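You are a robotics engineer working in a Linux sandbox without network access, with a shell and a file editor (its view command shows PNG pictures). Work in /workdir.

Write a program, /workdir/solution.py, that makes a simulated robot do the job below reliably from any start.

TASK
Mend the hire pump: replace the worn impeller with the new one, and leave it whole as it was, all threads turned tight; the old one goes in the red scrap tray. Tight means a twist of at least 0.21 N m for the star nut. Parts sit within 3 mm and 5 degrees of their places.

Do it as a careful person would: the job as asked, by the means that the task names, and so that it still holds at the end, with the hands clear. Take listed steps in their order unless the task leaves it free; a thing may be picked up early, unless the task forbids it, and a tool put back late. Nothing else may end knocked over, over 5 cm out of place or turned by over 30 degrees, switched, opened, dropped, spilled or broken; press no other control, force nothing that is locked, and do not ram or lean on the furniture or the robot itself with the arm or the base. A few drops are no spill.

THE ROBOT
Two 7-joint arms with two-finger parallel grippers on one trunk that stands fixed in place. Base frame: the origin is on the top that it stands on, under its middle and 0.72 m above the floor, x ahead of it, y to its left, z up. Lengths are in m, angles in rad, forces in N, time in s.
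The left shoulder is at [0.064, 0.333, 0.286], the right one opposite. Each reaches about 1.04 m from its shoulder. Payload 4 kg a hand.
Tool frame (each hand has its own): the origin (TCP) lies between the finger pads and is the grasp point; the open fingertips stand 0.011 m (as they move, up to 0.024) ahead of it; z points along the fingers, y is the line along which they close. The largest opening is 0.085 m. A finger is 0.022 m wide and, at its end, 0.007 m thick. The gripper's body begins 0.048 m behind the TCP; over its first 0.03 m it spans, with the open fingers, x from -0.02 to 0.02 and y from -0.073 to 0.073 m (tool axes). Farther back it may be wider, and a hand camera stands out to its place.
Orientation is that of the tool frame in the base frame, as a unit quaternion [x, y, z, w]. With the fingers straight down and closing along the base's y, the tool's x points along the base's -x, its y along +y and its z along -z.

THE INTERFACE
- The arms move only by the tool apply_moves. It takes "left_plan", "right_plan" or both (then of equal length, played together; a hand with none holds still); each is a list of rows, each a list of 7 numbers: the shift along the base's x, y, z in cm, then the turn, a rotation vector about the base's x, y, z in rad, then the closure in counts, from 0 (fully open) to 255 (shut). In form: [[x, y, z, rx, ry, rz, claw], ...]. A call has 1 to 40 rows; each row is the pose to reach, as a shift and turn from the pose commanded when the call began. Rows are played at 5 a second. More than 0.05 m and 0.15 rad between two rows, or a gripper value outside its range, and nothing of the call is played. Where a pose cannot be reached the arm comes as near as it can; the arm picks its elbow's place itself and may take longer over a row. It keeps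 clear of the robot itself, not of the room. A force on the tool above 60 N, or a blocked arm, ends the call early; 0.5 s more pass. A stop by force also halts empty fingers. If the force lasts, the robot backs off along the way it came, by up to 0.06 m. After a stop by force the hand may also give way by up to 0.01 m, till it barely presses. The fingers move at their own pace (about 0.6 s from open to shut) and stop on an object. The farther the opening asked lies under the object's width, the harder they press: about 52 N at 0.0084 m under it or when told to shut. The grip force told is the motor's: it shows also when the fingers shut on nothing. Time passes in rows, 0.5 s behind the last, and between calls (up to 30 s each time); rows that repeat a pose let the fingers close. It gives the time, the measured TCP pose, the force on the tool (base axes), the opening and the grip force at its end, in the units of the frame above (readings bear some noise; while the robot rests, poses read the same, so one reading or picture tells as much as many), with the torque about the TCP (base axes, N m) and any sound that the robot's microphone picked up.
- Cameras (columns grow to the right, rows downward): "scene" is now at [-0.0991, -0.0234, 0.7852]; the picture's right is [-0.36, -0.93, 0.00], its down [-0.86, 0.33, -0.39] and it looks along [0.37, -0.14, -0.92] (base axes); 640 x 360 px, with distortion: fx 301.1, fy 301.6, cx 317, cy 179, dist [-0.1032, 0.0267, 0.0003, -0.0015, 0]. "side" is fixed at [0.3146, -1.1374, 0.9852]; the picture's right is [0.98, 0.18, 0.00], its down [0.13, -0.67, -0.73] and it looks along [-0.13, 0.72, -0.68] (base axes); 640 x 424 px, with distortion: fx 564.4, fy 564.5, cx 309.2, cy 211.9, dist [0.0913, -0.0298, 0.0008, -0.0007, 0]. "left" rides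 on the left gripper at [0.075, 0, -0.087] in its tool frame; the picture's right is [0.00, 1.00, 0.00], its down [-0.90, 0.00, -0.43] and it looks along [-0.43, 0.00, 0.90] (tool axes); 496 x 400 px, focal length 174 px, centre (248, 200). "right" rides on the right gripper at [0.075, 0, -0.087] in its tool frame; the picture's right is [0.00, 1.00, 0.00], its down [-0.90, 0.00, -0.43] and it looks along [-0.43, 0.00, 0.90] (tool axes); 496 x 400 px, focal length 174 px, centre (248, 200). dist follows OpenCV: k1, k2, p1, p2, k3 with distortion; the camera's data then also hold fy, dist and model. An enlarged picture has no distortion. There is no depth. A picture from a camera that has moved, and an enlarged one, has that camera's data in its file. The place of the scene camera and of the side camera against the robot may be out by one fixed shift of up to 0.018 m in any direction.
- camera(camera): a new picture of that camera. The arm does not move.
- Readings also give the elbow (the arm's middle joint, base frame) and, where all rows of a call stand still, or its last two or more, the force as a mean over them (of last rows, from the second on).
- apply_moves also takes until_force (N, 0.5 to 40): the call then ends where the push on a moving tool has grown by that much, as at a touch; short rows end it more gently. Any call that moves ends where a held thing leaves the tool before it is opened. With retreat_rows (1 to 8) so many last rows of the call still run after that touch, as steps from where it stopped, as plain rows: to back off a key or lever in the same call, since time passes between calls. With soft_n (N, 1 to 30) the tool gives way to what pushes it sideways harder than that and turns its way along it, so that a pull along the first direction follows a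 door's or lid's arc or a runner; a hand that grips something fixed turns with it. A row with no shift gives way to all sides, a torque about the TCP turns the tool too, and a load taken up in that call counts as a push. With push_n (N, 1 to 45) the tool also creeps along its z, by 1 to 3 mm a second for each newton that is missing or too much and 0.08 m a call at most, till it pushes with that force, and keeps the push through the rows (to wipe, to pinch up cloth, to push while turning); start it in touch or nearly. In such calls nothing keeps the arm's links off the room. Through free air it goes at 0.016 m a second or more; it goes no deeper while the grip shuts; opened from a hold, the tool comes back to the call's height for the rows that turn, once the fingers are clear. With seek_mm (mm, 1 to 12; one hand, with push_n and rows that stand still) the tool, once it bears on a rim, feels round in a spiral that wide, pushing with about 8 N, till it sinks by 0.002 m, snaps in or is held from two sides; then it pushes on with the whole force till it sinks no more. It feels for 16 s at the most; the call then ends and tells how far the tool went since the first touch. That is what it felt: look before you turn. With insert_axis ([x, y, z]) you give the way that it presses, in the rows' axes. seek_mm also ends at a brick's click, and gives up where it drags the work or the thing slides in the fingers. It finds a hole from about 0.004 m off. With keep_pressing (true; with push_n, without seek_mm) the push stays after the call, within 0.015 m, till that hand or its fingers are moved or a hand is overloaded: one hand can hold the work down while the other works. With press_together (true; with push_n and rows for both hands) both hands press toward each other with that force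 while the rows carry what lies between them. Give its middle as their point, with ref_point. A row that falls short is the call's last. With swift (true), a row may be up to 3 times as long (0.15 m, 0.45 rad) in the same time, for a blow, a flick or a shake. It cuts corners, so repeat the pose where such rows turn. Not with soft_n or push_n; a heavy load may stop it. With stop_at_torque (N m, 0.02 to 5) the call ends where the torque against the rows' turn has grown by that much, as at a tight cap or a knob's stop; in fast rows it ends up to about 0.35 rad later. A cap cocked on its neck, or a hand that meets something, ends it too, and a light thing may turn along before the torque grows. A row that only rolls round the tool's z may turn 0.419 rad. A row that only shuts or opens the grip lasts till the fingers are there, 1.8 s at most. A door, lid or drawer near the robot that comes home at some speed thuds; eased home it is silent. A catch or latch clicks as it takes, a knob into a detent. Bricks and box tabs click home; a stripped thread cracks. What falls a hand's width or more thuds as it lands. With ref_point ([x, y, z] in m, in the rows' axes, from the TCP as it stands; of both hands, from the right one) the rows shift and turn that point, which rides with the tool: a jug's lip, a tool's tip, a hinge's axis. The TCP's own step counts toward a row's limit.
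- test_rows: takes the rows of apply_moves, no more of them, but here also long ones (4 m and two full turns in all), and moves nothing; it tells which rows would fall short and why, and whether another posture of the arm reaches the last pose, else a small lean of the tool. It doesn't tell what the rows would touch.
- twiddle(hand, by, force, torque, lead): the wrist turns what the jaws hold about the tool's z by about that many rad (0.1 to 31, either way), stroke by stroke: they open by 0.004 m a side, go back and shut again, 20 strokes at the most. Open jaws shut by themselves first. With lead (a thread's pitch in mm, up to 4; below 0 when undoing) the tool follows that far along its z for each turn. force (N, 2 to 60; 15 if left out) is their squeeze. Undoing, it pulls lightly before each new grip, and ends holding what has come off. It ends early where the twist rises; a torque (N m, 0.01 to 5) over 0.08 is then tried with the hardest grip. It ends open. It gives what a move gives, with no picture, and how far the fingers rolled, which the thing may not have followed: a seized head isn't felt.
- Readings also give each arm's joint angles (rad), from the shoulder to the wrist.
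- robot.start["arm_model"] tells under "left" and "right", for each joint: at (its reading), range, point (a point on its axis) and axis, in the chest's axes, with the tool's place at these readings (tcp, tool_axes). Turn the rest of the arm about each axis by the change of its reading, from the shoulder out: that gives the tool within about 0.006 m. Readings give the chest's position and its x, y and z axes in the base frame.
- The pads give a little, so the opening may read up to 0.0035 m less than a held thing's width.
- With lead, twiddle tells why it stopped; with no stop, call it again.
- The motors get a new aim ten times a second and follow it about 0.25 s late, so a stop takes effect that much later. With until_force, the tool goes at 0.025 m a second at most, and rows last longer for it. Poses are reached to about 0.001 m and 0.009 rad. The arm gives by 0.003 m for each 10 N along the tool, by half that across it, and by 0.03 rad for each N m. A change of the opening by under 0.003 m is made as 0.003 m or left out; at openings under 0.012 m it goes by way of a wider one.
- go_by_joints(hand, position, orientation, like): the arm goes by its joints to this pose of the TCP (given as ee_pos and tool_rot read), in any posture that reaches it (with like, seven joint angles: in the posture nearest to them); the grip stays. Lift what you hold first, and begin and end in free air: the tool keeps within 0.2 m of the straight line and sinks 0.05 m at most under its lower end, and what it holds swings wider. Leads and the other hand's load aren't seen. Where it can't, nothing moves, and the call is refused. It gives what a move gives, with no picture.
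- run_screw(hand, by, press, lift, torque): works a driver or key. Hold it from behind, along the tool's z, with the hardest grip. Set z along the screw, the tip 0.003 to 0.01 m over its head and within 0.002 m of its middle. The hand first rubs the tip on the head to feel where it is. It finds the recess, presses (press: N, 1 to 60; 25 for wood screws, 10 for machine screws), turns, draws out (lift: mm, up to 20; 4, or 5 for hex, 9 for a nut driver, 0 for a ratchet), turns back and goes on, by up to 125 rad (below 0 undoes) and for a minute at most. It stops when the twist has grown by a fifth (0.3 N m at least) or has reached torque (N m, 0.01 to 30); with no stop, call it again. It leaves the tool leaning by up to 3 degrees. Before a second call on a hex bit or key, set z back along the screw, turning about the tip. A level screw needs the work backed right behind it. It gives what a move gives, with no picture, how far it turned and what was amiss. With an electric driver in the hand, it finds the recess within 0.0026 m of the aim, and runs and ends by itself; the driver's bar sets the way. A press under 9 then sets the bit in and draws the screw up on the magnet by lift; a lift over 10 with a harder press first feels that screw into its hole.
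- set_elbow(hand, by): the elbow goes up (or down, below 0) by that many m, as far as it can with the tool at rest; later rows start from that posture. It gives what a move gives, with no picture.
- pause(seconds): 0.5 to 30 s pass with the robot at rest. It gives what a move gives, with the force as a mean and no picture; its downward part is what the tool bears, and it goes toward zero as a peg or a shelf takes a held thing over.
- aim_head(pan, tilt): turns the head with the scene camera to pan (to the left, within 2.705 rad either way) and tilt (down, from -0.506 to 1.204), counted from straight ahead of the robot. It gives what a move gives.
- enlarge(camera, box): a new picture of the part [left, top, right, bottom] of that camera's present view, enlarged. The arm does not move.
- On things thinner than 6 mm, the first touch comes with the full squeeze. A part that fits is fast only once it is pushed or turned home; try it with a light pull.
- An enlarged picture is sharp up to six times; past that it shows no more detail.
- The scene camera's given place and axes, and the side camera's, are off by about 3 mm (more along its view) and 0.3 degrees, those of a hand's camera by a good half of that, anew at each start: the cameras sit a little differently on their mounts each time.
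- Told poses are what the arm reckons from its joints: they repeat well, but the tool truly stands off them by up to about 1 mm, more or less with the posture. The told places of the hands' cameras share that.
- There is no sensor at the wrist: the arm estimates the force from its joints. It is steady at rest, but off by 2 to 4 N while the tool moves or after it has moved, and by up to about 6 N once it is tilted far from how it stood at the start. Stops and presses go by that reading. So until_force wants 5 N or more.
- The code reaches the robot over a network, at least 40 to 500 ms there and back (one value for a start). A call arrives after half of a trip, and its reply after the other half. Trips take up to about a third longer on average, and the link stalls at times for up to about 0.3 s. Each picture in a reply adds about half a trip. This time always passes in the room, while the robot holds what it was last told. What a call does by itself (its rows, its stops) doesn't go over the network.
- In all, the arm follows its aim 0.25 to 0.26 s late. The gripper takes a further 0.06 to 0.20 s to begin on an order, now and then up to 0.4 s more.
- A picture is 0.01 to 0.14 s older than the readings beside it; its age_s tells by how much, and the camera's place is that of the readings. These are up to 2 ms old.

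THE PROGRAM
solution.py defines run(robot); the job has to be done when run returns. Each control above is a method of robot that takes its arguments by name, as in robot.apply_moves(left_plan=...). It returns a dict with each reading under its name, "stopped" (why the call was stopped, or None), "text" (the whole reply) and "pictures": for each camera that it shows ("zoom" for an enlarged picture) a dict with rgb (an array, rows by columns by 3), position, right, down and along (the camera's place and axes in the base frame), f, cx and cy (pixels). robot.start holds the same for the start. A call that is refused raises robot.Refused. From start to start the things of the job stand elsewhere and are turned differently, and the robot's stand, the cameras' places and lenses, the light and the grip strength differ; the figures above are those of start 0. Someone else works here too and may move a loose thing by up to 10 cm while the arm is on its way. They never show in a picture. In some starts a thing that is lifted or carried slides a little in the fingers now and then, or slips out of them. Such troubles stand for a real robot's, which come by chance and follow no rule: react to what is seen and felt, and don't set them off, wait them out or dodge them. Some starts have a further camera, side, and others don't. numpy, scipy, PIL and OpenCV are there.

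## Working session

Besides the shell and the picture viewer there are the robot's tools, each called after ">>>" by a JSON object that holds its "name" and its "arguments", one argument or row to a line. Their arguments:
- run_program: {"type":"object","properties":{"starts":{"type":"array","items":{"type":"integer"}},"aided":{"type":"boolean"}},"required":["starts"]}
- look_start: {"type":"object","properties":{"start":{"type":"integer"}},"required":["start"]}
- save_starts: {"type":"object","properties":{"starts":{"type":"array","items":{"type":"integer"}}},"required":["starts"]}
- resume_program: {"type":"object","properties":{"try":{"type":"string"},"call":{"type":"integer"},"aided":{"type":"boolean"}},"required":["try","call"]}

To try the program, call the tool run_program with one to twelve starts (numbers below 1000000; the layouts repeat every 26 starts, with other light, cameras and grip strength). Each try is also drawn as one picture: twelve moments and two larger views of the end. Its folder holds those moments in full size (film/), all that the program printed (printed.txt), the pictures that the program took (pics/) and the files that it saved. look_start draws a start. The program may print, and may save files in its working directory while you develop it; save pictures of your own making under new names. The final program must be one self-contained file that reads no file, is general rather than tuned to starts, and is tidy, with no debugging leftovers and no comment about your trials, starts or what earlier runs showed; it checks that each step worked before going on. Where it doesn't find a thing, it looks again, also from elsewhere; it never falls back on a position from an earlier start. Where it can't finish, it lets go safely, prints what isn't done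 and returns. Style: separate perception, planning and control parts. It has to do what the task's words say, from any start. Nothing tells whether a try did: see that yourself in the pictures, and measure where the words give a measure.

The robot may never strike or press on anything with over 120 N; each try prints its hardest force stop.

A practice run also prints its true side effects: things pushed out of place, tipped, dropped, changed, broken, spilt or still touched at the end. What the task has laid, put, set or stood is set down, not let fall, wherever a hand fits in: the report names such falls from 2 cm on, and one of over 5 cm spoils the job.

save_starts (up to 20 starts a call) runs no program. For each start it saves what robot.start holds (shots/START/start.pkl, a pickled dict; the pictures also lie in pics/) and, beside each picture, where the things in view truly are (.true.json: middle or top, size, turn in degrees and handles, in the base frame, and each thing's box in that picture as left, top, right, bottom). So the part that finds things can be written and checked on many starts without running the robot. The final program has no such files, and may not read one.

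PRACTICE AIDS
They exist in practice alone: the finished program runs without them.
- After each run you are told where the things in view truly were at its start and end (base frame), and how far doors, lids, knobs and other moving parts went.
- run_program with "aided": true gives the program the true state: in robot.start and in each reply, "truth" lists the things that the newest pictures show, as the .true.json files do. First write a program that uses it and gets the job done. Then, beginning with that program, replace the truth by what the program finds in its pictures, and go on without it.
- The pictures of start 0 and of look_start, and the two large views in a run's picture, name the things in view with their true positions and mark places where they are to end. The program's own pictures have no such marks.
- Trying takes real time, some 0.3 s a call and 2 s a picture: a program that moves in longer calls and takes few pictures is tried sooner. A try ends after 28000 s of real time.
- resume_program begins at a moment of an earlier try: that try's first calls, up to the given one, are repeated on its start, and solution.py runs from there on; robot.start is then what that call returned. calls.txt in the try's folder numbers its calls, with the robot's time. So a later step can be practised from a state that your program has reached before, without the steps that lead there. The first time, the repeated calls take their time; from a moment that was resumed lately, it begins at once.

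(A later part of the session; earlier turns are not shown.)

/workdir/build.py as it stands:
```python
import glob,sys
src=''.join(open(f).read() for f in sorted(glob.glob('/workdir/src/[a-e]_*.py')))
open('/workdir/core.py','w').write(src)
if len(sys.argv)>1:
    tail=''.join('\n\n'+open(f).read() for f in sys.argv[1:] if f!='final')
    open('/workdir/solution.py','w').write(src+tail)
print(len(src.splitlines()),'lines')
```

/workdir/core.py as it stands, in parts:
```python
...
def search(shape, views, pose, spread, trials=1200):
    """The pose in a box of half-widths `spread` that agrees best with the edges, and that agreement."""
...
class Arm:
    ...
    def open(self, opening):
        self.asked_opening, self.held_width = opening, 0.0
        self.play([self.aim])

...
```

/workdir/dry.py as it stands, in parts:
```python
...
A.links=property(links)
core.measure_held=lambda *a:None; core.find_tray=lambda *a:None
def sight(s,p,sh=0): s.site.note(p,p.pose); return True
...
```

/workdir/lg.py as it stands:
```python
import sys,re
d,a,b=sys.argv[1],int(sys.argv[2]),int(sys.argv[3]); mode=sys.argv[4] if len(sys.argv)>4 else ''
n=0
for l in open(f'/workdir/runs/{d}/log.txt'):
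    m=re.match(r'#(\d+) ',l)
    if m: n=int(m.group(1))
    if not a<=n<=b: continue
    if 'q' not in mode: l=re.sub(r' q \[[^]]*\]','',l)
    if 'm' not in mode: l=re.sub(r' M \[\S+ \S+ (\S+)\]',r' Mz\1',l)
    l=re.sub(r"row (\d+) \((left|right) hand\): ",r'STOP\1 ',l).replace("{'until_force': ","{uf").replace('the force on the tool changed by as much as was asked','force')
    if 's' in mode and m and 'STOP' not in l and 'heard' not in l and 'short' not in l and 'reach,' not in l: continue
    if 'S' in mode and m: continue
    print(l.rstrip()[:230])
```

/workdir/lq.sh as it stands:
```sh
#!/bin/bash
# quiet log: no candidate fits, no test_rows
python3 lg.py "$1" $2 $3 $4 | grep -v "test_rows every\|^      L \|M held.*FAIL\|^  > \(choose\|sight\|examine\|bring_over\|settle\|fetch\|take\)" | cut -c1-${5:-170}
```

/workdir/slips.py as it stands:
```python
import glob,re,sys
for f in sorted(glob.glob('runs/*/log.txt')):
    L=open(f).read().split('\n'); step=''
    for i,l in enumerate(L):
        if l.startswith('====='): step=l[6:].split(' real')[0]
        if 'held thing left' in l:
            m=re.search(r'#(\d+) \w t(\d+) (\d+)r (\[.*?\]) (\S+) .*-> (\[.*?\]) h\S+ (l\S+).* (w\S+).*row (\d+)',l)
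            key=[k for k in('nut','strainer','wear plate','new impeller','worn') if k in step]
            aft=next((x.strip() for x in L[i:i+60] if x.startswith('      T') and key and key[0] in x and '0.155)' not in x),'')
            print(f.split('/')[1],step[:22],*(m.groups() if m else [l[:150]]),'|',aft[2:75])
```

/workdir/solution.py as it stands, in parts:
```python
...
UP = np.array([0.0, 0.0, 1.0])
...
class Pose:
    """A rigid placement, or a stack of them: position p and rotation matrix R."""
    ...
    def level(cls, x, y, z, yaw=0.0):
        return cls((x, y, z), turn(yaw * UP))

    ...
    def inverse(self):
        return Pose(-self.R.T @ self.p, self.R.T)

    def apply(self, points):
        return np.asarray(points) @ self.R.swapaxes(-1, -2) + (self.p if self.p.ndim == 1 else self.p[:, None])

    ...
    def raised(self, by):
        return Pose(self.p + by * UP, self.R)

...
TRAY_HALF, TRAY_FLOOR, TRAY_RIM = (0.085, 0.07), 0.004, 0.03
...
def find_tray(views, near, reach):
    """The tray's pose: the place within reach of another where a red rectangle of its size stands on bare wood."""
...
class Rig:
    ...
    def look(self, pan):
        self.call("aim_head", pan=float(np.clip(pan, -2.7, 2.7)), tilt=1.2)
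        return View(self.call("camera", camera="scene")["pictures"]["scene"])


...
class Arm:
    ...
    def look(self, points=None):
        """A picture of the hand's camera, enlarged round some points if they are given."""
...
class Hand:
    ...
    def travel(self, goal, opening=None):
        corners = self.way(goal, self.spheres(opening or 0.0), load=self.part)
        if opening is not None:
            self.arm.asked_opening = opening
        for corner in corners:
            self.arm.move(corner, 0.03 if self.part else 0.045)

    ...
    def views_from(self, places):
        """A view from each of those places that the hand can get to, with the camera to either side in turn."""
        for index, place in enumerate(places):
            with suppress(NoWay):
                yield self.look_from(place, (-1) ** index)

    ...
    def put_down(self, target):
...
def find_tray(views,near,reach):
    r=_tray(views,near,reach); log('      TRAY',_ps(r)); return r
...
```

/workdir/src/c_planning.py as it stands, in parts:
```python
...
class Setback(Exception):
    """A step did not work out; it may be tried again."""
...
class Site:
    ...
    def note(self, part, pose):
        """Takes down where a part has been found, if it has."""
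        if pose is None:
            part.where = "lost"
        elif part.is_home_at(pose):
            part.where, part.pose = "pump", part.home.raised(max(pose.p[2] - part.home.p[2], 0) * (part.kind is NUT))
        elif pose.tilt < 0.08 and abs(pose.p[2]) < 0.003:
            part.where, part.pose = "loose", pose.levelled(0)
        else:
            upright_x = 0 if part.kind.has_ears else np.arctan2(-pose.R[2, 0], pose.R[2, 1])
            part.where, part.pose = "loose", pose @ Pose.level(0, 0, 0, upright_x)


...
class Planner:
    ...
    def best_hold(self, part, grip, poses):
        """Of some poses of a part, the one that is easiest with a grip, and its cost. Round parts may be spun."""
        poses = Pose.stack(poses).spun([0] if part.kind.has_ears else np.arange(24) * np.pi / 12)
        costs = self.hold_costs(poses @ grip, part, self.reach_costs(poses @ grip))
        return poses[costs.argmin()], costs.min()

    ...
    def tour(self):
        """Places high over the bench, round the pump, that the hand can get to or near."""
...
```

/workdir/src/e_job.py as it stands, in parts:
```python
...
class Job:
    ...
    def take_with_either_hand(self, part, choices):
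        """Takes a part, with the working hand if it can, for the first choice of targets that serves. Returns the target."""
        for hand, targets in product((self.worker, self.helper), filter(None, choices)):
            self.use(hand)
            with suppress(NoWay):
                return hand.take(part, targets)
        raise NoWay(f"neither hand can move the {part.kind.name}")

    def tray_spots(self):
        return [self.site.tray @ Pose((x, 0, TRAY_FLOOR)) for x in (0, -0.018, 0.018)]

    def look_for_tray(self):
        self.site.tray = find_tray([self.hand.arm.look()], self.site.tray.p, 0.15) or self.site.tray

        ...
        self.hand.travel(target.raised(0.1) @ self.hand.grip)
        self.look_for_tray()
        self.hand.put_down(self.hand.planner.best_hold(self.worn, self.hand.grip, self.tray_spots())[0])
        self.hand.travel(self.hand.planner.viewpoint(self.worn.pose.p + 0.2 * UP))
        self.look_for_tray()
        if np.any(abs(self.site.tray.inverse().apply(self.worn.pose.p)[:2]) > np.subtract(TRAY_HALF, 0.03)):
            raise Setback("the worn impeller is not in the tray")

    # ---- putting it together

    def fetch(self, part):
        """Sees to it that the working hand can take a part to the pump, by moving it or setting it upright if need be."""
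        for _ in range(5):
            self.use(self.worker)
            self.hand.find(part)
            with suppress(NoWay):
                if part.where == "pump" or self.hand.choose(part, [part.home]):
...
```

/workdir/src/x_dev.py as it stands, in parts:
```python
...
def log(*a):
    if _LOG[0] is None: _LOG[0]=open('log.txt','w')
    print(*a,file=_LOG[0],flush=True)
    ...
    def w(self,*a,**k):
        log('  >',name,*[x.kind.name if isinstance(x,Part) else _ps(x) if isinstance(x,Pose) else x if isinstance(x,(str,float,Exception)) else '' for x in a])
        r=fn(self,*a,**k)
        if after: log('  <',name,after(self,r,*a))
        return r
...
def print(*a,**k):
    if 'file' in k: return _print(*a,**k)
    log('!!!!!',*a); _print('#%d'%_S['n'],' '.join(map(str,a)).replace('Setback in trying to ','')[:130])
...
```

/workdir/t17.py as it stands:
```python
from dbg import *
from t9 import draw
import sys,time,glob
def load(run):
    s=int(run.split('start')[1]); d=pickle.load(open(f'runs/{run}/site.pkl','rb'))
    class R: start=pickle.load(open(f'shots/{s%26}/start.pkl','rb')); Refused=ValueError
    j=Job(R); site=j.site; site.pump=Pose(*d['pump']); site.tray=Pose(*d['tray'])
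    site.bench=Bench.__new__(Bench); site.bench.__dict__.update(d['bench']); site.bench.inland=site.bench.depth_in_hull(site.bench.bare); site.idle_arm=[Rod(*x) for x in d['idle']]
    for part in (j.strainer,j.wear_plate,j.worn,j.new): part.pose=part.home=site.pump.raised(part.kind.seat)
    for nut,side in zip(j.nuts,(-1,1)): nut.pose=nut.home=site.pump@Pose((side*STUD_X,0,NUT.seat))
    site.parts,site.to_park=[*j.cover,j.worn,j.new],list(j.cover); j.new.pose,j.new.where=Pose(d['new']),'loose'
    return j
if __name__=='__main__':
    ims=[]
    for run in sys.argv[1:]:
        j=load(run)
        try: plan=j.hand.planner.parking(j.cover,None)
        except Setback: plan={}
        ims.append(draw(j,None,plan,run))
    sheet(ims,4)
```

>>> {"name": "run_program", "arguments": {
  "starts": [11,13,14,16,19,20,21,22,17,24,4,5],
  "aided": true
}}

```text
start 11: the program ran to its end; ended at 886 s after 601 calls; force stops 0; side effects: none; picture: runs/030_start11/film.png
truly, at the start (base frame, m): wear plate middle [0.417, -0.007, 0.146], turned 135.0 degrees; strainer middle [0.417, -0.007, 0.163], turned 135.0 degrees; new impeller middle [0.23, 0.19, 0.018], turned -107.0 degrees; star nut middle [0.472, -0.062, 0.155], turned 135.0 degrees; star nut middle [0.362, 0.048, 0.155], turned 135.0 degrees; scrap top [0.601, -0.177, 0.004], turned 135.0 degrees; leaflet middle [0.324, -0.271, 0.133], turned 151.0 degrees
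truly, at the end (base frame, m): wear plate middle [0.418, -0.008, 0.146], turned 135.0 degrees; strainer middle [0.417, -0.008, 0.163], turned 135.0 degrees; new impeller middle [0.417, -0.007, 0.132], turned -105.0 degrees; star nut middle [0.472, -0.062, 0.155], turned -30.0 degrees; star nut middle [0.362, 0.048, 0.155], turned -134.0 degrees; worn impeller middle [0.586, -0.166, 0.022], turned 135.0 degrees; scrap top [0.601, -0.177, 0.004], turned 135.0 degrees; leaflet middle [0.324, -0.271, 0.133], turned 151.0 degrees; electric cross screwdriver middle [0.024, -0.909, 0.159], turned -45.0 degrees; red scrap tray middle [0.601, -0.177, 0.015], turned 135.0 degrees; leaflet middle [-0.107, -0.531, 0.133], turned -45.0 degrees; way bar (green end pushed in: it drives in; red: o middle [0.021, -0.913, 0.108], slid to 0.005 (shut -0.005, open 0.005)
truly, parts that move: way bar (green end pushed in: it drives in; red: o slides from -5 (shut) to 5 (open) mm: 5 at the start, 5 to 5 on the way, 5 at the end
#601 The pump has its new impeller and is whole and tight; the worn one lies in the scrap tray.
clock 886 real 986

start 13: the program ran to its end; ended at 951 s after 627 calls; force stops 0; side effects: none; picture: runs/030_start13/film.png
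truly, at the start (base frame, m): wear plate middle [0.417, -0.007, 0.146], turned 135.0 degrees; strainer middle [0.417, -0.007, 0.163], turned 135.0 degrees; new impeller middle [0.296, 0.158, 0.018], turned 73.0 degrees; star nut middle [0.472, -0.062, 0.155], turned 135.0 degrees; star nut middle [0.362, 0.048, 0.155], turned 135.0 degrees; scrap top [0.601, -0.177, 0.004], turned 135.0 degrees; leaflet middle [0.228, -0.185, 0.133], turned 140.0 degrees
truly, at the end (base frame, m): wear plate middle [0.417, -0.006, 0.146], turned 135.0 degrees; strainer middle [0.416, -0.006, 0.163], turned 135.0 degrees; new impeller middle [0.417, -0.007, 0.132], turned 28.0 degrees; star nut middle [0.472, -0.062, 0.155], turned -150.0 degrees; star nut middle [0.362, 0.048, 0.155], turned -135.0 degrees; worn impeller middle [0.59, -0.163, 0.022], turned 135.0 degrees; scrap top [0.601, -0.177, 0.004], turned 135.0 degrees; leaflet middle [0.228, -0.185, 0.133], turned 140.0 degrees; electric cross screwdriver middle [0.024, -0.909, 0.159], turned -45.0 degrees; red scrap tray middle [0.601, -0.177, 0.015], turned 135.0 degrees; leaflet middle [-0.107, -0.531, 0.133], turned -45.0 degrees; way bar (green end pushed in: it drives in; red: o middle [0.021, -0.913, 0.108], slid to 0.005 (shut -0.005, open 0.005)
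truly, parts that move: way bar (green end pushed in: it drives in; red: o slides from -5 (shut) to 5 (open) mm: 5 at the start, 5 to 5 on the way, 5 at the end
#627 The pump has its new impeller and is whole and tight; the worn one lies in the scrap tray.
clock 951 real 1022

start 14: the program ran to its end; ended at 902 s after 613 calls; force stops 0; side effects: none; picture: runs/030_start14/film.png
truly, at the start (base frame, m): wear plate middle [0.417, -0.007, 0.146], turned 135.0 degrees; strainer middle [0.417, -0.007, 0.163], turned 135.0 degrees; new impeller middle [0.275, 0.14, 0.018], turned 180.0 degrees; star nut middle [0.472, -0.062, 0.155], turned 135.0 degrees; star nut middle [0.362, 0.048, 0.155], turned 135.0 degrees; scrap top [0.601, -0.177, 0.004], turned 135.0 degrees; leaflet middle [0.27, -0.183, 0.133], turned 146.0 degrees; red scrap tray middle [0.601, -0.177, 0.015], turned 135.0 degrees
truly, at the end (base frame, m): wear plate middle [0.416, -0.007, 0.146], turned 135.0 degrees; strainer middle [0.417, -0.006, 0.163], turned 135.0 degrees; new impeller middle [0.417, -0.007, 0.132], turned -120.0 degrees; star nut middle [0.472, -0.062, 0.155], turned -151.0 degrees; star nut middle [0.362, 0.048, 0.155], turned -151.0 degrees; worn impeller middle [0.591, -0.163, 0.022], turned 135.0 degrees; scrap top [0.601, -0.177, 0.004], turned 135.0 degrees; leaflet middle [0.27, -0.183, 0.133], turned 146.0 degrees; electric cross screwdriver middle [0.024, -0.909, 0.159], turned -45.0 degrees; red scrap tray middle [0.601, -0.177, 0.015], turned 135.0 degrees; leaflet middle [-0.107, -0.531, 0.133], turned -45.0 degrees; way bar (green end pushed in: it drives in; red: o middle [0.021, -0.913, 0.108], slid to 0.005 (shut -0.005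, open 0.005)
truly, parts that move: way bar (green end pushed in: it drives in; red: o slides from -5 (shut) to 5 (open) mm: 5 at the start, 5 to 5 on the way, 5 at the end
#613 The pump has its new impeller and is whole and tight; the worn one lies in the scrap tray.
clock 902 real 962

start 16: the program ran to its end; ended at 1283 s after 775 calls; force stops 0; side effects: none; picture: runs/030_start16/film.png
truly, at the start (base frame, m): wear plate middle [0.417, -0.007, 0.146], turned 135.0 degrees; strainer middle [0.417, -0.007, 0.163], turned 135.0 degrees; new impeller middle [0.265, 0.159, 0.018], turned -118.0 degrees; star nut middle [0.472, -0.062, 0.155], turned 135.0 degrees; star nut middle [0.362, 0.048, 0.155], turned 135.0 degrees; scrap top [0.601, -0.177, 0.004], turned 135.0 degrees; leaflet middle [0.24, -0.211, 0.133], turned 147.0 degrees
truly, at the end (base frame, m): wear plate middle [0.416, -0.007, 0.146], turned 135.0 degrees; strainer middle [0.418, -0.006, 0.163], turned -45.0 degrees; new impeller middle [0.417, -0.007, 0.132], turned 167.0 degrees; star nut middle [0.472, -0.062, 0.155], turned 80.0 degrees; star nut middle [0.362, 0.048, 0.155], turned -104.0 degrees; worn impeller middle [0.589, -0.163, 0.022], turned 135.0 degrees; scrap top [0.601, -0.177, 0.004], turned 135.0 degrees; leaflet middle [0.24, -0.211, 0.133], turned 147.0 degrees; electric cross screwdriver middle [0.024, -0.909, 0.159], turned -45.0 degrees; red scrap tray middle [0.601, -0.177, 0.015], turned 135.0 degrees; leaflet middle [-0.107, -0.531, 0.133], turned -45.0 degrees; way bar (green end pushed in: it drives in; red: o middle [0.021, -0.913, 0.108], slid to 0.005 (shut -0.005, open 0.005)
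truly, parts that move: way bar (green end pushed in: it drives in; red: o slides from -5 (shut) to 5 (open) mm: 5 at the start, 5 to 5 on the way, 5 at the end
#128 take off the star nut: it slipped out of the fingers
#359 refit the strainer: it slipped out of the fingers
#493 screw a star nut tight: it slipped out of the fingers
#775 The pump has its new impeller and is whole and tight; the worn one lies in the scrap tray.
clock 1282 real 1353

start 19: the program ran to its end; ended at 996 s after 619 calls; force stops 0; side effects: none; picture: runs/030_start19/film.png
truly, at the start (base frame, m): wear plate middle [0.417, -0.007, 0.146], turned 135.0 degrees; strainer middle [0.417, -0.007, 0.163], turned 135.0 degrees; new impeller middle [0.294, 0.196, 0.018], turned -132.0 degrees; star nut middle [0.472, -0.062, 0.155], turned 135.0 degrees; star nut middle [0.362, 0.048, 0.155], turned 135.0 degrees; scrap top [0.601, -0.177, 0.004], turned 135.0 degrees; leaflet middle [0.309, -0.304, 0.133], turned 131.0 degrees
truly, at the end (base frame, m): wear plate middle [0.417, -0.008, 0.146], turned 135.0 degrees; strainer middle [0.417, -0.007, 0.163], turned 135.0 degrees; new impeller middle [0.417, -0.007, 0.132], turned -147.0 degrees; star nut middle [0.472, -0.062, 0.155], turned -135.0 degrees; star nut middle [0.362, 0.048, 0.155], turned -135.0 degrees; worn impeller middle [0.589, -0.166, 0.022], turned 135.0 degrees; scrap top [0.601, -0.177, 0.004], turned 135.0 degrees; electric cross screwdriver middle [0.024, -0.909, 0.159], turned -45.0 degrees; leaflet middle [0.309, -0.304, 0.133], turned 131.0 degrees; red scrap tray middle [0.601, -0.177, 0.015], turned 135.0 degrees; leaflet middle [-0.107, -0.531, 0.133], turned -45.0 degrees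; way bar (green end pushed in: it drives in; red: o middle [0.021, -0.913, 0.108], slid to 0.005 (shut -0.005, open 0.005)
truly, parts that move: way bar (green end pushed in: it drives in; red: o slides from -5 (shut) to 5 (open) mm: 5 at the start, 5 to 5 on the way, 5 at the end
#225 take off the strainer: it slipped out of the fingers
#619 The pump has its new impeller and is whole and tight; the worn one lies in the scrap tray.
clock 996 real 1088

start 20: the program ran to its end; ended at 1203 s after 637 calls; force stops 0; side effects: none; picture: runs/030_start20/film.png
truly, at the start (base frame, m): wear plate middle [0.417, -0.007, 0.146], turned 135.0 degrees; strainer middle [0.417, -0.007, 0.163], turned 135.0 degrees; new impeller middle [0.168, 0.086, 0.018], turned 141.0 degrees; star nut middle [0.472, -0.062, 0.155], turned 135.0 degrees; star nut middle [0.362, 0.048, 0.155], turned 135.0 degrees; scrap top [0.601, -0.177, 0.004], turned 135.0 degrees; leaflet middle [0.291, -0.247, 0.133], turned 127.0 degrees
truly, at the end (base frame, m): wear plate middle [0.418, -0.008, 0.146], turned -45.0 degrees; strainer middle [0.418, -0.006, 0.163], turned 135.0 degrees; new impeller middle [0.417, -0.007, 0.132], turned 101.0 degrees; star nut middle [0.472, -0.062, 0.155], turned -130.0 degrees; star nut middle [0.362, 0.048, 0.155], turned -135.0 degrees; worn impeller middle [0.588, -0.164, 0.022], turned 135.0 degrees; scrap top [0.601, -0.177, 0.004], turned 135.0 degrees; leaflet middle [0.291, -0.247, 0.133], turned 127.0 degrees; electric cross screwdriver middle [0.024, -0.909, 0.159], turned -45.0 degrees; red scrap tray middle [0.601, -0.177, 0.015], turned 135.0 degrees; leaflet middle [-0.107, -0.531, 0.133], turned -45.0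 degrees; way bar (green end pushed in: it drives in; red: o middle [0.021, -0.913, 0.108], slid to 0.005 (shut -0.005, open 0.005)
truly, parts that move: way bar (green end pushed in: it drives in; red: o slides from -5 (shut) to 5 (open) mm: 5 at the start, 5 to 5 on the way, 5 at the end
#248 take off the wear plate: it slipped out of the fingers
#359 refit the wear plate: it slipped out of the fingers
#637 The pump has its new impeller and is whole and tight; the worn one lies in the scrap tray.
clock 1203 real 1222

start 21: the program ran to its end; ended at 1147 s after 593 calls; force stops 0; side effects: none; picture: runs/030_start21/film.png
truly, at the start (base frame, m): wear plate middle [0.417, -0.007, 0.146], turned 135.0 degrees; strainer middle [0.417, -0.007, 0.163], turned 135.0 degrees; new impeller middle [0.22, 0.143, 0.018], turned 107.0 degrees; star nut middle [0.472, -0.062, 0.155], turned 135.0 degrees; star nut middle [0.362, 0.048, 0.155], turned 135.0 degrees; scrap top [0.601, -0.177, 0.004], turned 135.0 degrees; leaflet middle [0.291, -0.236, 0.133], turned 147.0 degrees
truly, at the end (base frame, m): wear plate middle [0.416, -0.007, 0.146], turned 135.0 degrees; strainer middle [0.417, -0.007, 0.163], turned 135.0 degrees; new impeller middle [0.417, -0.007, 0.132], turned 77.0 degrees; star nut middle [0.472, -0.062, 0.155], turned -145.0 degrees; star nut middle [0.362, 0.048, 0.155], turned -164.0 degrees; worn impeller middle [0.586, -0.163, 0.022], turned 135.0 degrees; scrap top [0.601, -0.177, 0.004], turned 135.0 degrees; leaflet middle [0.291, -0.236, 0.133], turned 147.0 degrees; electric cross screwdriver middle [0.024, -0.909, 0.159], turned -45.0 degrees; red scrap tray middle [0.601, -0.177, 0.015], turned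 135.0 degrees; leaflet middle [-0.107, -0.531, 0.133], turned -45.0 degrees; way bar (green end pushed in: it drives in; red: o middle [0.021, -0.913, 0.108], slid to 0.005 (shut -0.005, open 0.005)
truly, parts that move: way bar (green end pushed in: it drives in; red: o slides from -5 (shut) to 5 (open) mm: 5 at the start, 5 to 5 on the way, 5 at the end
#593 The pump has its new impeller and is whole and tight; the worn one lies in the scrap tray.
clock 1146 real 1188

start 22: the program ran to its end; ended at 1117 s after 604 calls; force stops 0; side effects: none; picture: runs/030_start22/film.png
truly, at the start (base frame, m): wear plate middle [0.417, -0.007, 0.146], turned 135.0 degrees; strainer middle [0.417, -0.007, 0.163], turned 135.0 degrees; new impeller middle [0.186, 0.148, 0.018], turned -56.0 degrees; star nut middle [0.472, -0.062, 0.155], turned 135.0 degrees; star nut middle [0.362, 0.048, 0.155], turned 135.0 degrees; scrap top [0.601, -0.177, 0.004], turned 135.0 degrees; leaflet middle [0.236, -0.17, 0.133], turned 138.0 degrees
truly, at the end (base frame, m): wear plate middle [0.417, -0.008, 0.146], turned 135.0 degrees; strainer middle [0.417, -0.008, 0.163], turned 135.0 degrees; new impeller middle [0.417, -0.007, 0.132], turned -56.0 degrees; star nut middle [0.472, -0.062, 0.155], turned -135.0 degrees; star nut middle [0.362, 0.048, 0.155], turned -134.0 degrees; worn impeller middle [0.59, -0.165, 0.022], turned 137.0 degrees; scrap top [0.601, -0.177, 0.004], turned 135.0 degrees; leaflet middle [0.236, -0.17, 0.133], turned 138.0 degrees; electric cross screwdriver middle [0.024, -0.909, 0.159], turned -45.0 degrees; red scrap tray middle [0.601, -0.177, 0.015], turned 135.0 degrees; leaflet middle [-0.107, -0.531, 0.133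], turned -45.0 degrees; way bar (green end pushed in: it drives in; red: o middle [0.021, -0.913, 0.108], slid to 0.005 (shut -0.005, open 0.005)
truly, parts that move: way bar (green end pushed in: it drives in; red: o slides from -5 (shut) to 5 (open) mm: 5 at the start, 5 to 5 on the way, 5 at the end
#604 The pump has its new impeller and is whole and tight; the worn one lies in the scrap tray.
clock 1116 real 1183

start 17: the program ran to its end; ended at 1170 s after 674 calls; force stops 0; side effects: none; picture: runs/030_start17/film.png
truly, at the start (base frame, m): wear plate middle [0.346, -0.007, 0.146], turned 135.0 degrees; strainer middle [0.346, -0.007, 0.163], turned 135.0 degrees; new impeller middle [0.233, 0.158, 0.018], turned 93.0 degrees; star nut middle [0.402, -0.062, 0.155], turned 135.0 degrees; star nut middle [0.291, 0.048, 0.155], turned 135.0 degrees; scrap top [0.53, -0.177, 0.004], turned 135.0 degrees; leaflet middle [0.27, -0.248, 0.133], turned 147.0 degrees
truly, at the end (base frame, m): wear plate middle [0.346, -0.007, 0.146], turned 135.0 degrees; strainer middle [0.346, -0.008, 0.163], turned -45.0 degrees; new impeller middle [0.346, -0.007, 0.132], turned 63.0 degrees; star nut middle [0.402, -0.062, 0.155], turned -142.0 degrees; star nut middle [0.291, 0.048, 0.155], turned -127.0 degrees; worn impeller middle [0.514, -0.164, 0.022], turned 135.0 degrees; scrap top [0.53, -0.177, 0.004], turned 135.0 degrees; leaflet middle [0.27, -0.248, 0.133], turned 147.0 degrees; electric cross screwdriver middle [-0.047, -0.909, 0.159], turned -45.0 degrees; red scrap tray middle [0.53, -0.177, 0.015], turned 135.0 degrees
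#368 refit the strainer: the fingers did not close on it
#674 The pump has its new impeller and is whole and tight; the worn one lies in the scrap tray.
clock 1169 real 1254

start 24: the program ran to its end; ended at 1021 s after 687 calls; force stops 0; side effects: none; picture: runs/030_start24/film.png
truly, at the start (base frame, m): wear plate middle [0.417, -0.007, 0.146], turned 135.0 degrees; strainer middle [0.417, -0.007, 0.163], turned 135.0 degrees; new impeller middle [0.269, 0.257, 0.018], turned 150.0 degrees; star nut middle [0.472, -0.062, 0.155], turned 135.0 degrees; star nut middle [0.362, 0.048, 0.155], turned 135.0 degrees; scrap top [0.601, -0.177, 0.004], turned 135.0 degrees; leaflet middle [0.326, -0.268, 0.133], turned 144.0 degrees
truly, at the end (base frame, m): wear plate middle [0.416, -0.007, 0.146], turned 135.0 degrees; strainer middle [0.416, -0.007, 0.163], turned 135.0 degrees; new impeller middle [0.417, -0.007, 0.132], turned 121.0 degrees; star nut middle [0.472, -0.062, 0.155], turned -151.0 degrees; star nut middle [0.362, 0.048, 0.155], turned -167.0 degrees; worn impeller middle [0.586, -0.163, 0.022], turned 135.0 degrees; scrap top [0.601, -0.177, 0.004], turned 135.0 degrees; leaflet middle [0.326, -0.268, 0.133], turned 144.0 degrees; electric cross screwdriver middle [0.024, -0.909, 0.159], turned -45.0 degrees; red scrap tray middle [0.601, -0.177, 0.015], turned 135.0 degrees; leaflet middle [-0.107, -0.531, 0.133], turned -45.0 degrees; way bar (green end pushed in: it drives in; red: o middle [0.021, -0.913, 0.108], slid to 0.005 (shut -0.005, open 0.005)
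truly, parts that move: way bar (green end pushed in: it drives in; red: o slides from -5 (shut) to 5 (open) mm: 5 at the start, 5 to 5 on the way, 5 at the end
#505 screw a star nut tight: it slipped out of the fingers
#687 The pump has its new impeller and is whole and tight; the worn one lies in the scrap tray.
clock 1021 real 1102

start 4: the program ran to its end; ended at 1020 s after 615 calls; force stops 0; side effects: none; picture: runs/030_start4/film.png
truly, at the start (base frame, m): wear plate middle [0.19, -0.2, 0.146], turned 90.0 degrees; strainer middle [0.19, -0.2, 0.163], turned 90.0 degrees; new impeller middle [0.235, 0.097, 0.018], turned -10.0 degrees; star nut middle [0.19, -0.278, 0.155], turned 90.0 degrees; star nut middle [0.19, -0.122, 0.155], turned 90.0 degrees; scrap top [0.2, -0.45, 0.004], turned 90.0 degrees
truly, at the end (base frame, m): wear plate middle [0.191, -0.2, 0.146], turned 90.0 degrees; strainer middle [0.191, -0.2, 0.163], turned 90.0 degrees; new impeller middle [0.19, -0.2, 0.132], turned -25.0 degrees; star nut middle [0.19, -0.278, 0.155], turned 152.0 degrees; star nut middle [0.19, -0.122, 0.155], turned 166.0 degrees; worn impeller middle [0.197, -0.432, 0.022], turned 90.0 degrees; scrap top [0.2, -0.45, 0.004], turned 90.0 degrees; red scrap tray middle [0.2, -0.45, 0.015], turned 90.0 degrees
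#615 The pump has its new impeller and is whole and tight; the worn one lies in the scrap tray.
clock 1020 real 1083

start 5: the program ran to its end; ended at 1012 s after 621 calls; force stops 0; side effects: none; picture: runs/030_start5/film.png
truly, at the start (base frame, m): wear plate middle [0.19, -0.2, 0.146], turned 90.0 degrees; strainer middle [0.19, -0.2, 0.163], turned 90.0 degrees; new impeller middle [0.179, 0.1, 0.018], turned 112.0 degrees; star nut middle [0.19, -0.278, 0.155], turned 90.0 degrees; star nut middle [0.19, -0.122, 0.155], turned 90.0 degrees; scrap top [0.2, -0.45, 0.004], turned 90.0 degrees
truly, at the end (base frame, m): wear plate middle [0.191, -0.2, 0.146], turned 90.0 degrees; strainer middle [0.191, -0.2, 0.163], turned 90.0 degrees; new impeller middle [0.19, -0.2, 0.132], turned 80.0 degrees; star nut middle [0.19, -0.278, 0.155], turned 156.0 degrees; star nut middle [0.19, -0.122, 0.155], turned 166.0 degrees; worn impeller middle [0.196, -0.433, 0.022], turned 90.0 degrees; scrap top [0.2, -0.451, 0.004], turned 90.0 degrees; red scrap tray middle [0.2, -0.451, 0.015], turned 90.0 degrees
#621 The pump has its new impeller and is whole and tight; the worn one lies in the scrap tray.
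clock 1012 real 1040
```

```bash
cd /workdir && python3 slips.py | grep "^030" | cut -c1-190; ./lq.sh 030_start17 360 385 "" 190 | grep -v "M held" | head -40
```

```text
030_start16 take off the star nut 128 241 7 [128.2 41.2 -135.7] 0.18 [600.2 -19.9 93.5] l0.1 w0.0 7 | star nut (0.548, 0.048, 0.012) -158.0 180 [0.0, 0.024]
030_start16 refit the strainer 359 602 12 [0.0 0.0 35.0] 0.00 [91.2 166.5 79.5] l17.3 w0.0 7 | 
030_start16 screw a star nut tight 493 828 14 [0.0 0.0 -41.0] 0.00 [137.5 92.5 36.3] l33.6 w0.0 11 | star nut (0.177, 0.103, 0.012) 7.0 180 [0.0, 0.024]
030_start19 take off the strainer 225 415 11 [0.0 0.0 30.6] 0.00 [420.1 -4.7 215.9] l17.3 w0.0 7 | strainer (0.121, 0.16, 0.059) 30.0 0 [0.035, 0.084]
030_start20 take off the wear plat 248 510 13 [0.0 0.0 36.4] 0.00 [417.8 -6.3 184.9] l0.1 w16.4 8 | wear plate (0.309, 0.19, 0.047) 90.0 0 [0.035, 0.058]
030_start20 refit the wear plate 359 684 12 [0.0 0.0 35.0] 0.00 [310.6 190.6 62.1] l0.2 w25.9 11 | wear plate (0.418, -0.006, 0.181) -45.0 0 [0.169, 0.194]
030_start24 screw a star nut tight 505 766 8 [-146.3 -68.9 0.0] 0.96 [202.6 102.3 64.1] l0.1 w0.0 8 | star nut (0.223, 0.073, 0.015) -176.0 90 [-0.005, 0.035]
  < choose ('(-0.0 158.7 0.0 y-150.2 t0.0)', 'lean -0.30', '(345.6 -7.2 139.0 y135.1 t0.0)')
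#363 l t645 7r [0.0 0.0 0.0] -0.81 82  -> [347.0 -6.0 225.4] h178.4 l17.3 F [-0.5 -2.6 0.5] Mz-0.16 w58.5
#364 l t649 10r [-344.3 160.3 -104.6] -1.02 82  -> [2.5 153.6 120.0] h119.8 l17.1 F [-0.5 -2.1 -0.9] Mz0.02 w58.5
#365 enlarge [154, 128, 341, 280]
      M seen strainer d(0.1 0.1 0.0 y-0.0 t0.0) sup 0.80 col 1.00 ok
  < sight ('(0.1 158.9 0.0 y-150.2 t0.0)', 'loose')
#366 l t650 1r [0.1 0.4 -29.9] 0.00 82  -> [3.1 154.1 90.2] h119.8 l17.3 F [-0.2 -1.7 0.6] Mz0.08 w58.5
#367 l t652 6r [0.0 0.0 -29.9] 0.00 82 {uf10} -> [2.6 154.6 60.3] h119.8 l17.2 F [-1.5 -1.8 -0.9] Mz-0.08 w58.5
#368 l t654 1r [0.0 0.0 0.0] 0.00 255  -> [2.7 153.5 60.3] h119.8 l17.1 F [-1.6 -1.4 -0.9] Mz-0.11 w0.0
!!!!! Setback in trying to refit the strainer: the fingers did not close on it
  > recover the fingers did not close on it
#369 l t655 1r [0.0 0.0 0.0] 0.00 213  -> [2.7 153.5 60.3] h119.8 l17.1 F [-1.6 -1.4 -1.0] Mz-0.11 w14.1
#370 l t657 5r [0.0 0.0 60.0] 0.00 213  -> [2.2 154.4 120.0] h119.8 l17.0 F [-2.8 -1.0 -1.3] Mz-0.06 w14.1
#372 l t660 6r [67.5 -65.5 239.7] 0.36 0  -> [70.7 88.9 359.7] h140.0 l17.1 F [-1.7 0.2 -0.3] Mz-0.06 w85.1
#373 l t666 29r [-0.2 -0.0 0.1] 3.78 0  -> [69.9 88.5 360.1] h0.0 l0.3 F [-1.6 -1.1 0.8] Mz-0.05 w85.1
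#374 l t668 2r [0.1 0.1 -60.0] -0.00 0  -> [70.5 88.1 299.8] h0.0 l0.2 F [-3.5 -0.7 0.6] Mz-0.10 w85.1
#375 camera
      T strainer (-0.058, 0.213, 0.024) -149.0 0 [0.0, 0.048]
#377 l t674 20r [86.4 -5.5 -144.1] -2.62 0  -> [156.5 82.9 156.1] h-150.0 l0.2 F [-1.6 -0.4 0.9] Mz-0.03 w85.1
#378 enlarge [180, 0, 496, 255]
#379 test_rows left hand would fall short: row 15 (row 15: joint 6, 7 at its end (1 is at the shoulder); short by 0.003 m and 0.262 rad; another posture of the arm reaches the last pose)
#380 test_rows left hand would fall short: row 14 (row 14: joint 6, 7 at its end (1 is at the shoulder); short by 0.007 m and 0.244 rad; another posture of the arm reaches the last pose)
#382 l t683 35r [171.2 167.4 162.7] 4.71 0  -> [327.7 251.0 318.9] h120.3 l0.2 F [-2.7 -0.6 0.7] Mz0.00 w85.1
#383 enlarge [0, 0, 206, 166]
#385 l t689 20r [-326.9 326.5 -0.1] -2.62 0  -> [1.5 577.6 318.4] h-29.8 l0.2 F [-1.0 -1.0 0.1] Mz0.03 w85.1
```

```bash
cd /workdir && grep -oh "heard: [a-z ,]*" runs/030_*/log.txt | sort | uniq -c; for f in runs/029_*/log.txt runs/030_*/log.txt; do grep -m1 "stops so far" $f | sed 's/ q \[[^]]*\]//' | cut -c1-230 | sed "s|^|$f |"; done; for r in 11 16 4; do grep -B1 "< nip True" runs/030_start$r/log.txt | grep "^#" | sed 's/ q \[[^]]*\]//' | cut -c1-140; done; grep -h "snap" runs/030_*/log.txt | sed 's/ q \[[^]]*\]//' | cut -c1-150
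```

```text
     12 heard: pop
     12 heard: snap
runs/029_start11/log.txt #270 l t438 8r [171.4 -155.3 -16.0] 0.00 255  -> [516.1 -102.4 181.8] h-45.3 l2.5 F [-0.8 -0.6 -1.0] M [0.08 0.01 -0.02] w0.0 row 8 (left hand): the arm was blocked; the commanded pose is now the measu ['heard: thud', 'stops so fa
runs/029_start13/log.txt #268 l t439 8r [171.2 -159.3 -16.3] 0.00 255  -> [499.9 -85.5 186.2] h-45.3 l7.1 F [-0.5 0.9 1.5] M [-0.18 -0.17 -0.06] w0.0 row 8 (left hand): the arm was blocked; the commanded pose is now the measu ['heard: thud', 'stops so far
#484 l t718 1r [0.0 0.0 0.0] -0.09 255  -> [472.8 -61.5 171.9] h-114.7 l0.0 F [0.5 -1.1 0.6] M [0.20 0.07 0.47] w29.7  
#596 l t881 1r [0.0 0.0 0.0] -0.09 255  -> [362.4 48.5 172.4] h-93.1 l0.1 F [-2.3 -1.1 0.0] M [0.05 -0.07 0.80] w29.2  
#658 l t1095 1r [0.0 0.0 0.0] -0.09 255  -> [472.4 -60.9 171.6] h-88.4 l0.4 F [1.5 1.8 1.2] M [0.18 0.17 0.82] w29.2  
#770 l t1276 1r [0.0 0.0 0.0] -0.09 255  -> [362.0 49.4 171.3] h-93.2 l0.4 F [3.0 0.9 0.5] M [0.15 0.10 0.78] w29.2  
#499 l t834 1r [0.0 0.0 0.0] -0.09 255  -> [189.7 -278.0 172.2] h-47.3 l0.3 F [0.0 0.2 1.1] M [-0.17 0.12 0.80] w29.1  
#610 l t1013 1r [0.0 0.0 0.0] -0.09 255  -> [190.3 -121.4 171.7] h-129.7 l0.3 F [-0.3 4.5 -0.5] M [-0.45 -0.23 0.36] w29.6  
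#321 l t497 1r [0.0 0.0 -2.0] 0.00 255  -> [417.6 -6.5 174.1] h-45.1 l0.3 F [-9.5 4.3 31.2] M [0.32 0.01 0.01] w0.0  ['heard: snap']
#327 l t516 1r [0.0 0.0 -2.0] 0.00 255  -> [416.7 -6.8 173.9] h-45.3 l0.2 F [-8.2 8.3 30.1] M [-0.06 0.17 0.03] w0.0  ['heard: snap']
#323 l t499 1r [0.0 0.0 -2.0] 0.00 255  -> [416.8 -5.8 174.0] h-44.7 l0.1 F [-5.0 5.0 26.1] M [0.23 0.54 0.07] w0.0  ['heard: snap']
#319 l t552 1r [0.0 0.0 -2.0] 0.00 255  -> [416.5 -6.7 174.0] h-45.0 l0.2 F [-4.5 1.4 21.3] M [0.34 0.24 -0.19] w0.0  ['heard: snap']
#328 l t586 1r [0.0 0.0 -2.0] 0.00 255  -> [345.9 -7.1 173.8] h-44.9 l0.3 F [-8.4 7.9 39.1] M [0.50 -0.14 0.03] w0.0  ['heard: snap']
#338 l t570 1r [0.0 0.0 -2.0] 0.00 255  -> [417.2 -7.0 173.8] h-45.2 l0.3 F [-9.3 7.4 31.1] M [0.09 -0.31 -0.06] w0.0  ['heard: snap']
#342 l t662 1r [0.0 0.0 -2.0] 0.00 255  -> [418.2 -6.3 174.1] h-45.2 l0.2 F [-6.8 7.9 28.5] M [-0.26 0.16 -0.04] w0.0  ['heard: snap']
#325 l t651 1r [0.0 0.0 -2.0] 0.00 255  -> [417.0 -6.3 173.8] h-44.9 l0.3 F [-6.9 9.3 38.6] M [0.12 0.50 -0.08] w0.0  ['heard: snap']
#323 l t612 1r [0.0 0.0 -2.0] 0.00 255  -> [416.4 -7.6 173.7] h-45.0 l0.3 F [-8.5 5.9 35.1] M [0.34 0.08 -0.04] w0.0  ['heard: snap']
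#320 l t517 1r [0.0 0.0 -2.0] 0.00 255  -> [416.5 -6.2 173.7] h-44.9 l0.3 F [-6.4 5.9 32.8] M [0.24 0.33 0.07] w0.0  ['heard: snap']
#336 l t576 1r [0.0 0.0 -2.0] 0.00 255  -> [190.1 -200.0 173.8] h-75.0 l0.0 F [-3.6 10.9 35.3] M [0.32 -0.20 -0.07] w0.0  ['heard: snap']
#340 l t585 1r [0.0 0.0 -2.0] 0.00 255  -> [190.1 -200.3 174.6] h-75.0 l0.2 F [-2.6 9.2 27.0] M [0.11 0.14 0.17] w0.0  ['heard: snap']
```

```bash
cd /workdir && cat > t28.py <<'E'
import re,glob,sys
for f in sorted(glob.glob(sys.argv[1]+'/log.txt')):
    cur=None
    for l in open(f):
        if '> nip' in l: cur=[]
        elif '< nip' in l:
            if 'True' in l: print(f.split('/')[1][4:],len(cur),'z',cur[0][0],cur[-1][0],'M0',cur[0][1],' '.join('%s/%s'%(m[:-1],w[-3:]) for z,m,w in cur[-15:]).replace('0.','.'))
            cur=None
        elif cur is not None:
            m=re.search(r'-> \[\S+ \S+ (\S+)\].* M \[\S+ \S+ (\S+)\] w(\S+)',l)
            if m: cur.append(m.groups())
E
python3 t28.py 'runs/030_*'
```

```text
start11 34 z 172.2 171.9 M0 0.02 .2/9.2 .1/8.8 .4/8.8 .5/8.8 .5/9.2 .5/9.2 .5/9.2 .7/9.2 .4/9.7 .3/9.9 .0/9.7 .0/9.2 .3/8.8 .6/9.2 .4/9.7
start11 30 z 172.5 172.4 M0 -0.13 .0/8.8 .3/8.8 .1/8.8 .1/9.2 .5/9.2 .6/9.2 .7/9.2 .7/9.2 .7/9.2 .5/9.7 -.0/9.9 .2/9.7 -.0/9.2 .4/8.8 .8/9.2
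start13 34 z 171.9 171.9 M0 -0.05 .3/9.3 .3/8.8 .4/8.8 .5/8.8 .3/8.8 .6/9.3 .4/9.3 .7/9.3 .5/9.5 .5/.0 .3/9.5 .0/9.3 .5/8.8 .7/9.3 .4/9.5
start13 31 z 172.0 172.4 M0 -0.04 .2/9.3 .3/9.3 .4/9.3 .1/9.3 .2/9.3 .6/9.3 .6/9.3 .7/9.3 .4/9.5 .3/.0 .3/9.5 .1/9.5 .3/8.8 .6/9.3 .6/9.5
start14 34 z 172.7 171.5 M0 -0.12 .2/9.6 .3/9.2 .3/8.9 .4/8.9 .4/8.9 .6/9.2 .5/9.2 .9/9.2 .4/9.6 .4/9.9 .2/9.6 .2/9.6 .5/8.9 .5/9.2 .4/9.6
start14 35 z 172.2 172.2 M0 -0.03 .4/9.2 .3/8.9 .5/8.9 .7/8.9 .7/9.2 .7/9.2 .8/9.2 .4/9.6 .1/9.9 .1/9.6 .1/9.6 .4/9.2 .7/9.2 .4/9.6 .3/9.9
start16 29 z 172.1 171.6 M0 -0.10 -.0/9.5 -.1/9.5 -.1/9.5 .1/9.5 .2/9.5 .3/9.5 .2/9.5 .3/9.5 .3/9.9 .3/9.9 -.1/9.5 .1/9.2 .4/8.8 .5/9.2 .8/9.2
start16 30 z 172.4 171.3 M0 -0.14 -.1/9.5 .0/9.5 .1/9.5 .2/9.5 -.0/9.5 .2/9.5 .4/9.5 .4/9.9 .2/9.9 .0/9.5 .2/9.2 .3/8.8 .5/9.2 .6/9.2 .7/9.2
start17 37 z 172.9 172.1 M0 0.09 .5/9.6 .4/.0 .3/9.6 .1/9.6 .2/8.9 .6/9.2 .7/9.2 .2/9.2 .4/9.6 .4/.0 .3/9.6 .2/9.6 .3/8.9 .5/9.2 .4/9.6
start17 33 z 172.6 171.8 M0 0.05 .3/9.2 .3/9.2 .3/8.9 .2/8.9 .6/8.9 .7/9.2 .7/9.2 .6/9.2 .6/9.2 .5/9.6 .4/.0 .2/9.6 .1/9.2 .3/8.9 .8/9.2
start19 32 z 172.1 171.9 M0 -0.12 .1/9.4 .1/9.4 .3/9.4 .4/9.4 .4/9.4 .4/.1 .2/.1 .2/9.4 .2/9.1 .4/8.8 .5/9.1 .5/9.1 .6/9.1 .3/9.4 .4/.1
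start19 32 z 172.2 171.6 M0 -0.08 .0/9.4 .2/9.4 .1/9.4 .4/9.4 .4/9.4 .4/.1 .2/9.4 .1/9.4 .0/9.1 .4/8.8 .4/9.1 .4/9.1 .5/9.1 .4/9.4 .2/.1
start20 23 z 171.7 171.8 M0 0.03 .0/9.2 .0/9.2 .0/9.2 .0/9.2 .0/9.2 -.0/9.2 .2/9.2 .0/8.8 .1/8.8 .5/8.8 .5/8.8 .6/8.8 .6/8.8 .7/9.2 .7/9.2
start20 31 z 172.2 171.7 M0 -0.09 .2/9.2 .3/9.2 .4/8.8 .4/8.8 .6/8.8 .7/9.2 .6/9.2 .7/9.2 .5/9.5 .3/.1 .2/9.5 .2/9.5 .6/8.8 .9/9.2 .4/9.5
start21 26 z 173.0 172.0 M0 0.09 .0/9.5 .1/9.5 .1/9.5 .1/9.5 .0/9.5 .4/9.5 .3/9.5 .4/9.5 .4/9.2 .5/8.8 .5/8.8 .5/8.8 .8/9.2 .6/9.2 1.0/9.2
start21 30 z 172.2 172.2 M0 0.07 .1/9.5 .3/9.5 .1/9.2 .4/9.2 .2/9.2 .7/9.2 .5/9.2 .5/9.5 .6/9.5 .5/.1 .4/9.5 .2/9.2 .4/8.8 .7/9.2 .9/9.2
start22 31 z 172.2 171.9 M0 -0.19 .1/9.2 .0/9.2 .1/9.2 .4/9.2 .3/9.2 .5/9.2 .5/9.2 .5/9.6 .5/.0 .2/9.6 .0/9.2 .2/8.8 .6/9.2 .2/9.2 .4/9.6
start22 31 z 172.6 171.6 M0 0.14 -.0/9.2 .2/9.2 .3/9.2 .1/9.2 .5/9.2 .5/9.2 .3/9.2 .4/9.6 .3/.0 .1/9.6 .0/9.6 .3/8.8 .4/9.2 .2/9.2 .3/9.6
start24 34 z 172.1 172.1 M0 -0.06 .2/9.2 .3/8.8 .4/8.8 .6/8.8 .6/8.8 .7/9.2 .8/9.2 .6/9.2 .7/9.5 .4/.1 .3/9.5 .2/9.2 .4/8.8 .7/9.2 .5/9.5
start24 38 z 172.3 172.1 M0 0.08 .3/.1 .3/9.5 .3/9.5 .4/8.8 .7/9.2 .7/9.2 .6/9.2 .6/9.5 .5/.1 .4/9.5 .2/9.5 .2/9.2 .6/9.2 .6/9.5 .5/.1
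start4 21 z 172.7 172.2 M0 -0.12 -.0/9.1 -.0/9.1 -.1/9.1 -.0/9.1 -.0/9.1 .0/9.1 -.0/9.1 .2/9.1 .2/8.9 .3/8.9 .3/8.9 .4/9.1 .4/9.1 .4/9.1 .8/9.1
start4 31 z 172.2 171.7 M0 -0.11 -.0/8.9 .1/8.9 .0/8.9 .3/9.1 .5/9.1 .5/9.1 .5/9.1 .6/9.6 .4/9.6 .3/9.9 .1/9.6 .0/9.1 .7/8.9 .7/9.1 .3/9.6
start5 20 z 172.1 171.7 M0 0.03 .0/9.0 .0/9.0 .1/9.0 .0/9.0 .0/9.0 .1/9.0 .2/9.0 .2/9.0 .3/8.7 .3/8.7 .6/8.7 .6/8.7 .6/8.7 .7/9.0 .9/9.0
start5 30 z 172.6 172.2 M0 0.02 .3/9.0 .4/9.0 .4/9.0 .6/9.0 .6/9.0 .5/9.0 .6/9.0 .9/9.0 .6/9.7 .6/.0 .6/.0 .4/9.7 .4/9.0 .6/9.0 .8/9.7
```

```bash
cd /workdir && python3 - <<'E'
p='src/c_planning.py'; s=open(p).read()
s=s.replace('''        """Takes down where a part has been found, if it has."""
        if pose is None:
''','''        """Takes down where a part has been found, if it has. Its ears are taken not to have changed sides."""
        if pose is not None and part.kind.has_ears and pose.R[:, 0] @ part.pose.R[:, 0] < 0:
            pose = pose @ Pose.level(0, 0, 0, np.pi)
        if pose is None:
''')
open(p,'w').write(s)
p='src/e_job.py'; s=open(p).read()
old=s[s.index("    def look_for_tray(self):"):s.index("    # ---- putting it together")]
s=s.replace(old,'''    def sight_tray(self, view):
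        """Whether a view shows the tray near where it was. Takes down its pose."""
        tray = find_tray([view], self.site.tray.p, 0.2)
        self.site.tray = tray or self.site.tray
        return tray is not None

    def scrap(self):
        target = self.take_with_either_hand(self.worn, [self.tray_spots()])
        hand = self.hand
        hand.travel(target.raised(0.1) @ hand.grip)
        self.sight_tray(hand.arm.look())
        hand.put_down(hand.planner.best_hold(self.worn, hand.grip, self.tray_spots())[0])
        if not any(map(self.sight_tray, hand.views_from([self.worn.pose.p + 0.2 * UP] + hand.planner.tour()))):
            raise Setback("the scrap tray is not to be seen")
        if np.any(abs(self.site.tray.inverse().apply(self.worn.pose.p)[:2]) > np.subtract(TRAY_HALF, 0.03)):
            raise Setback("the worn impeller is not in the tray")

''')
open(p,'w').write(s)
E
python3 build.py final && grep -h "TRAY" runs/030_*/log.txt | awk '{printf "%s %s %s %s; ", $2,$3,$4,$5} NR%3==0{print ""}' | head -12; sed -i 's/core.find_tray=lambda \*a:None/core.find_tray=lambda v,p,r:Pose(p)/' dry.py; python3 dry.py 024_start0 029_start13; tail -5 solution.py
```

```text
1938 lines
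(601.7 -175.0 0.0 y135.0; (599.7 -177.0 0.0 y135.0; (601.7 -175.0 0.0 y135.0; 
(601.4 -178.4 0.0 y135.0; (603.4 -176.4 0.0 y135.0; (601.4 -174.4 0.0 y135.0; 
(601.6 -174.0 0.0 y135.0; (603.6 -176.0 0.0 y135.0; (601.6 -174.0 0.0 y135.0; 
(600.3 -174.2 0.0 y135.0; (602.3 -176.2 0.0 y135.0; (596.3 -174.2 0.0 y135.0; 
(529.6 -175.2 0.0 y135.0; (527.6 -177.2 0.0 y135.0; (529.6 -175.2 0.0 y135.0; 
(600.6 -179.6 0.0 y135.0; (602.6 -177.6 0.0 y135.0; (596.6 -179.6 0.0 y135.0; 
(602.2 -174.1 0.0 y135.0; (600.2 -176.1 0.0 y135.0; (602.2 -174.1 0.0 y135.0; 
(600.7 -174.9 0.0 y135.0; (598.7 -176.9 0.0 y135.0; (600.7 -174.9 0.0 y135.0; 
(600.5 -179.6 0.0 y135.0; (602.5 -177.6 0.0 y135.0; (600.5 -175.6 0.0 y135.0; 
(600.5 -174.3 0.0 y135.0; (598.5 -176.3 0.0 y135.0; (600.5 -174.3 0.0 y135.0; 
(202.0 -447.7 0.0 y90.0; (196.0 -449.7 0.0 y90.0; (198.0 -451.7 0.0 y90.0; 
(201.9 -452.0 0.0 y90.0; (195.9 -450.0 0.0 y90.0; (197.9 -452.0 0.0 y90.0; 
024_start0 17 1273 0 []
029_start13 16 1225 0 []
        self.hand.look_from(self.site.pump.p + 0.36 * UP)


def run(robot):
    Job(robot).run()
```

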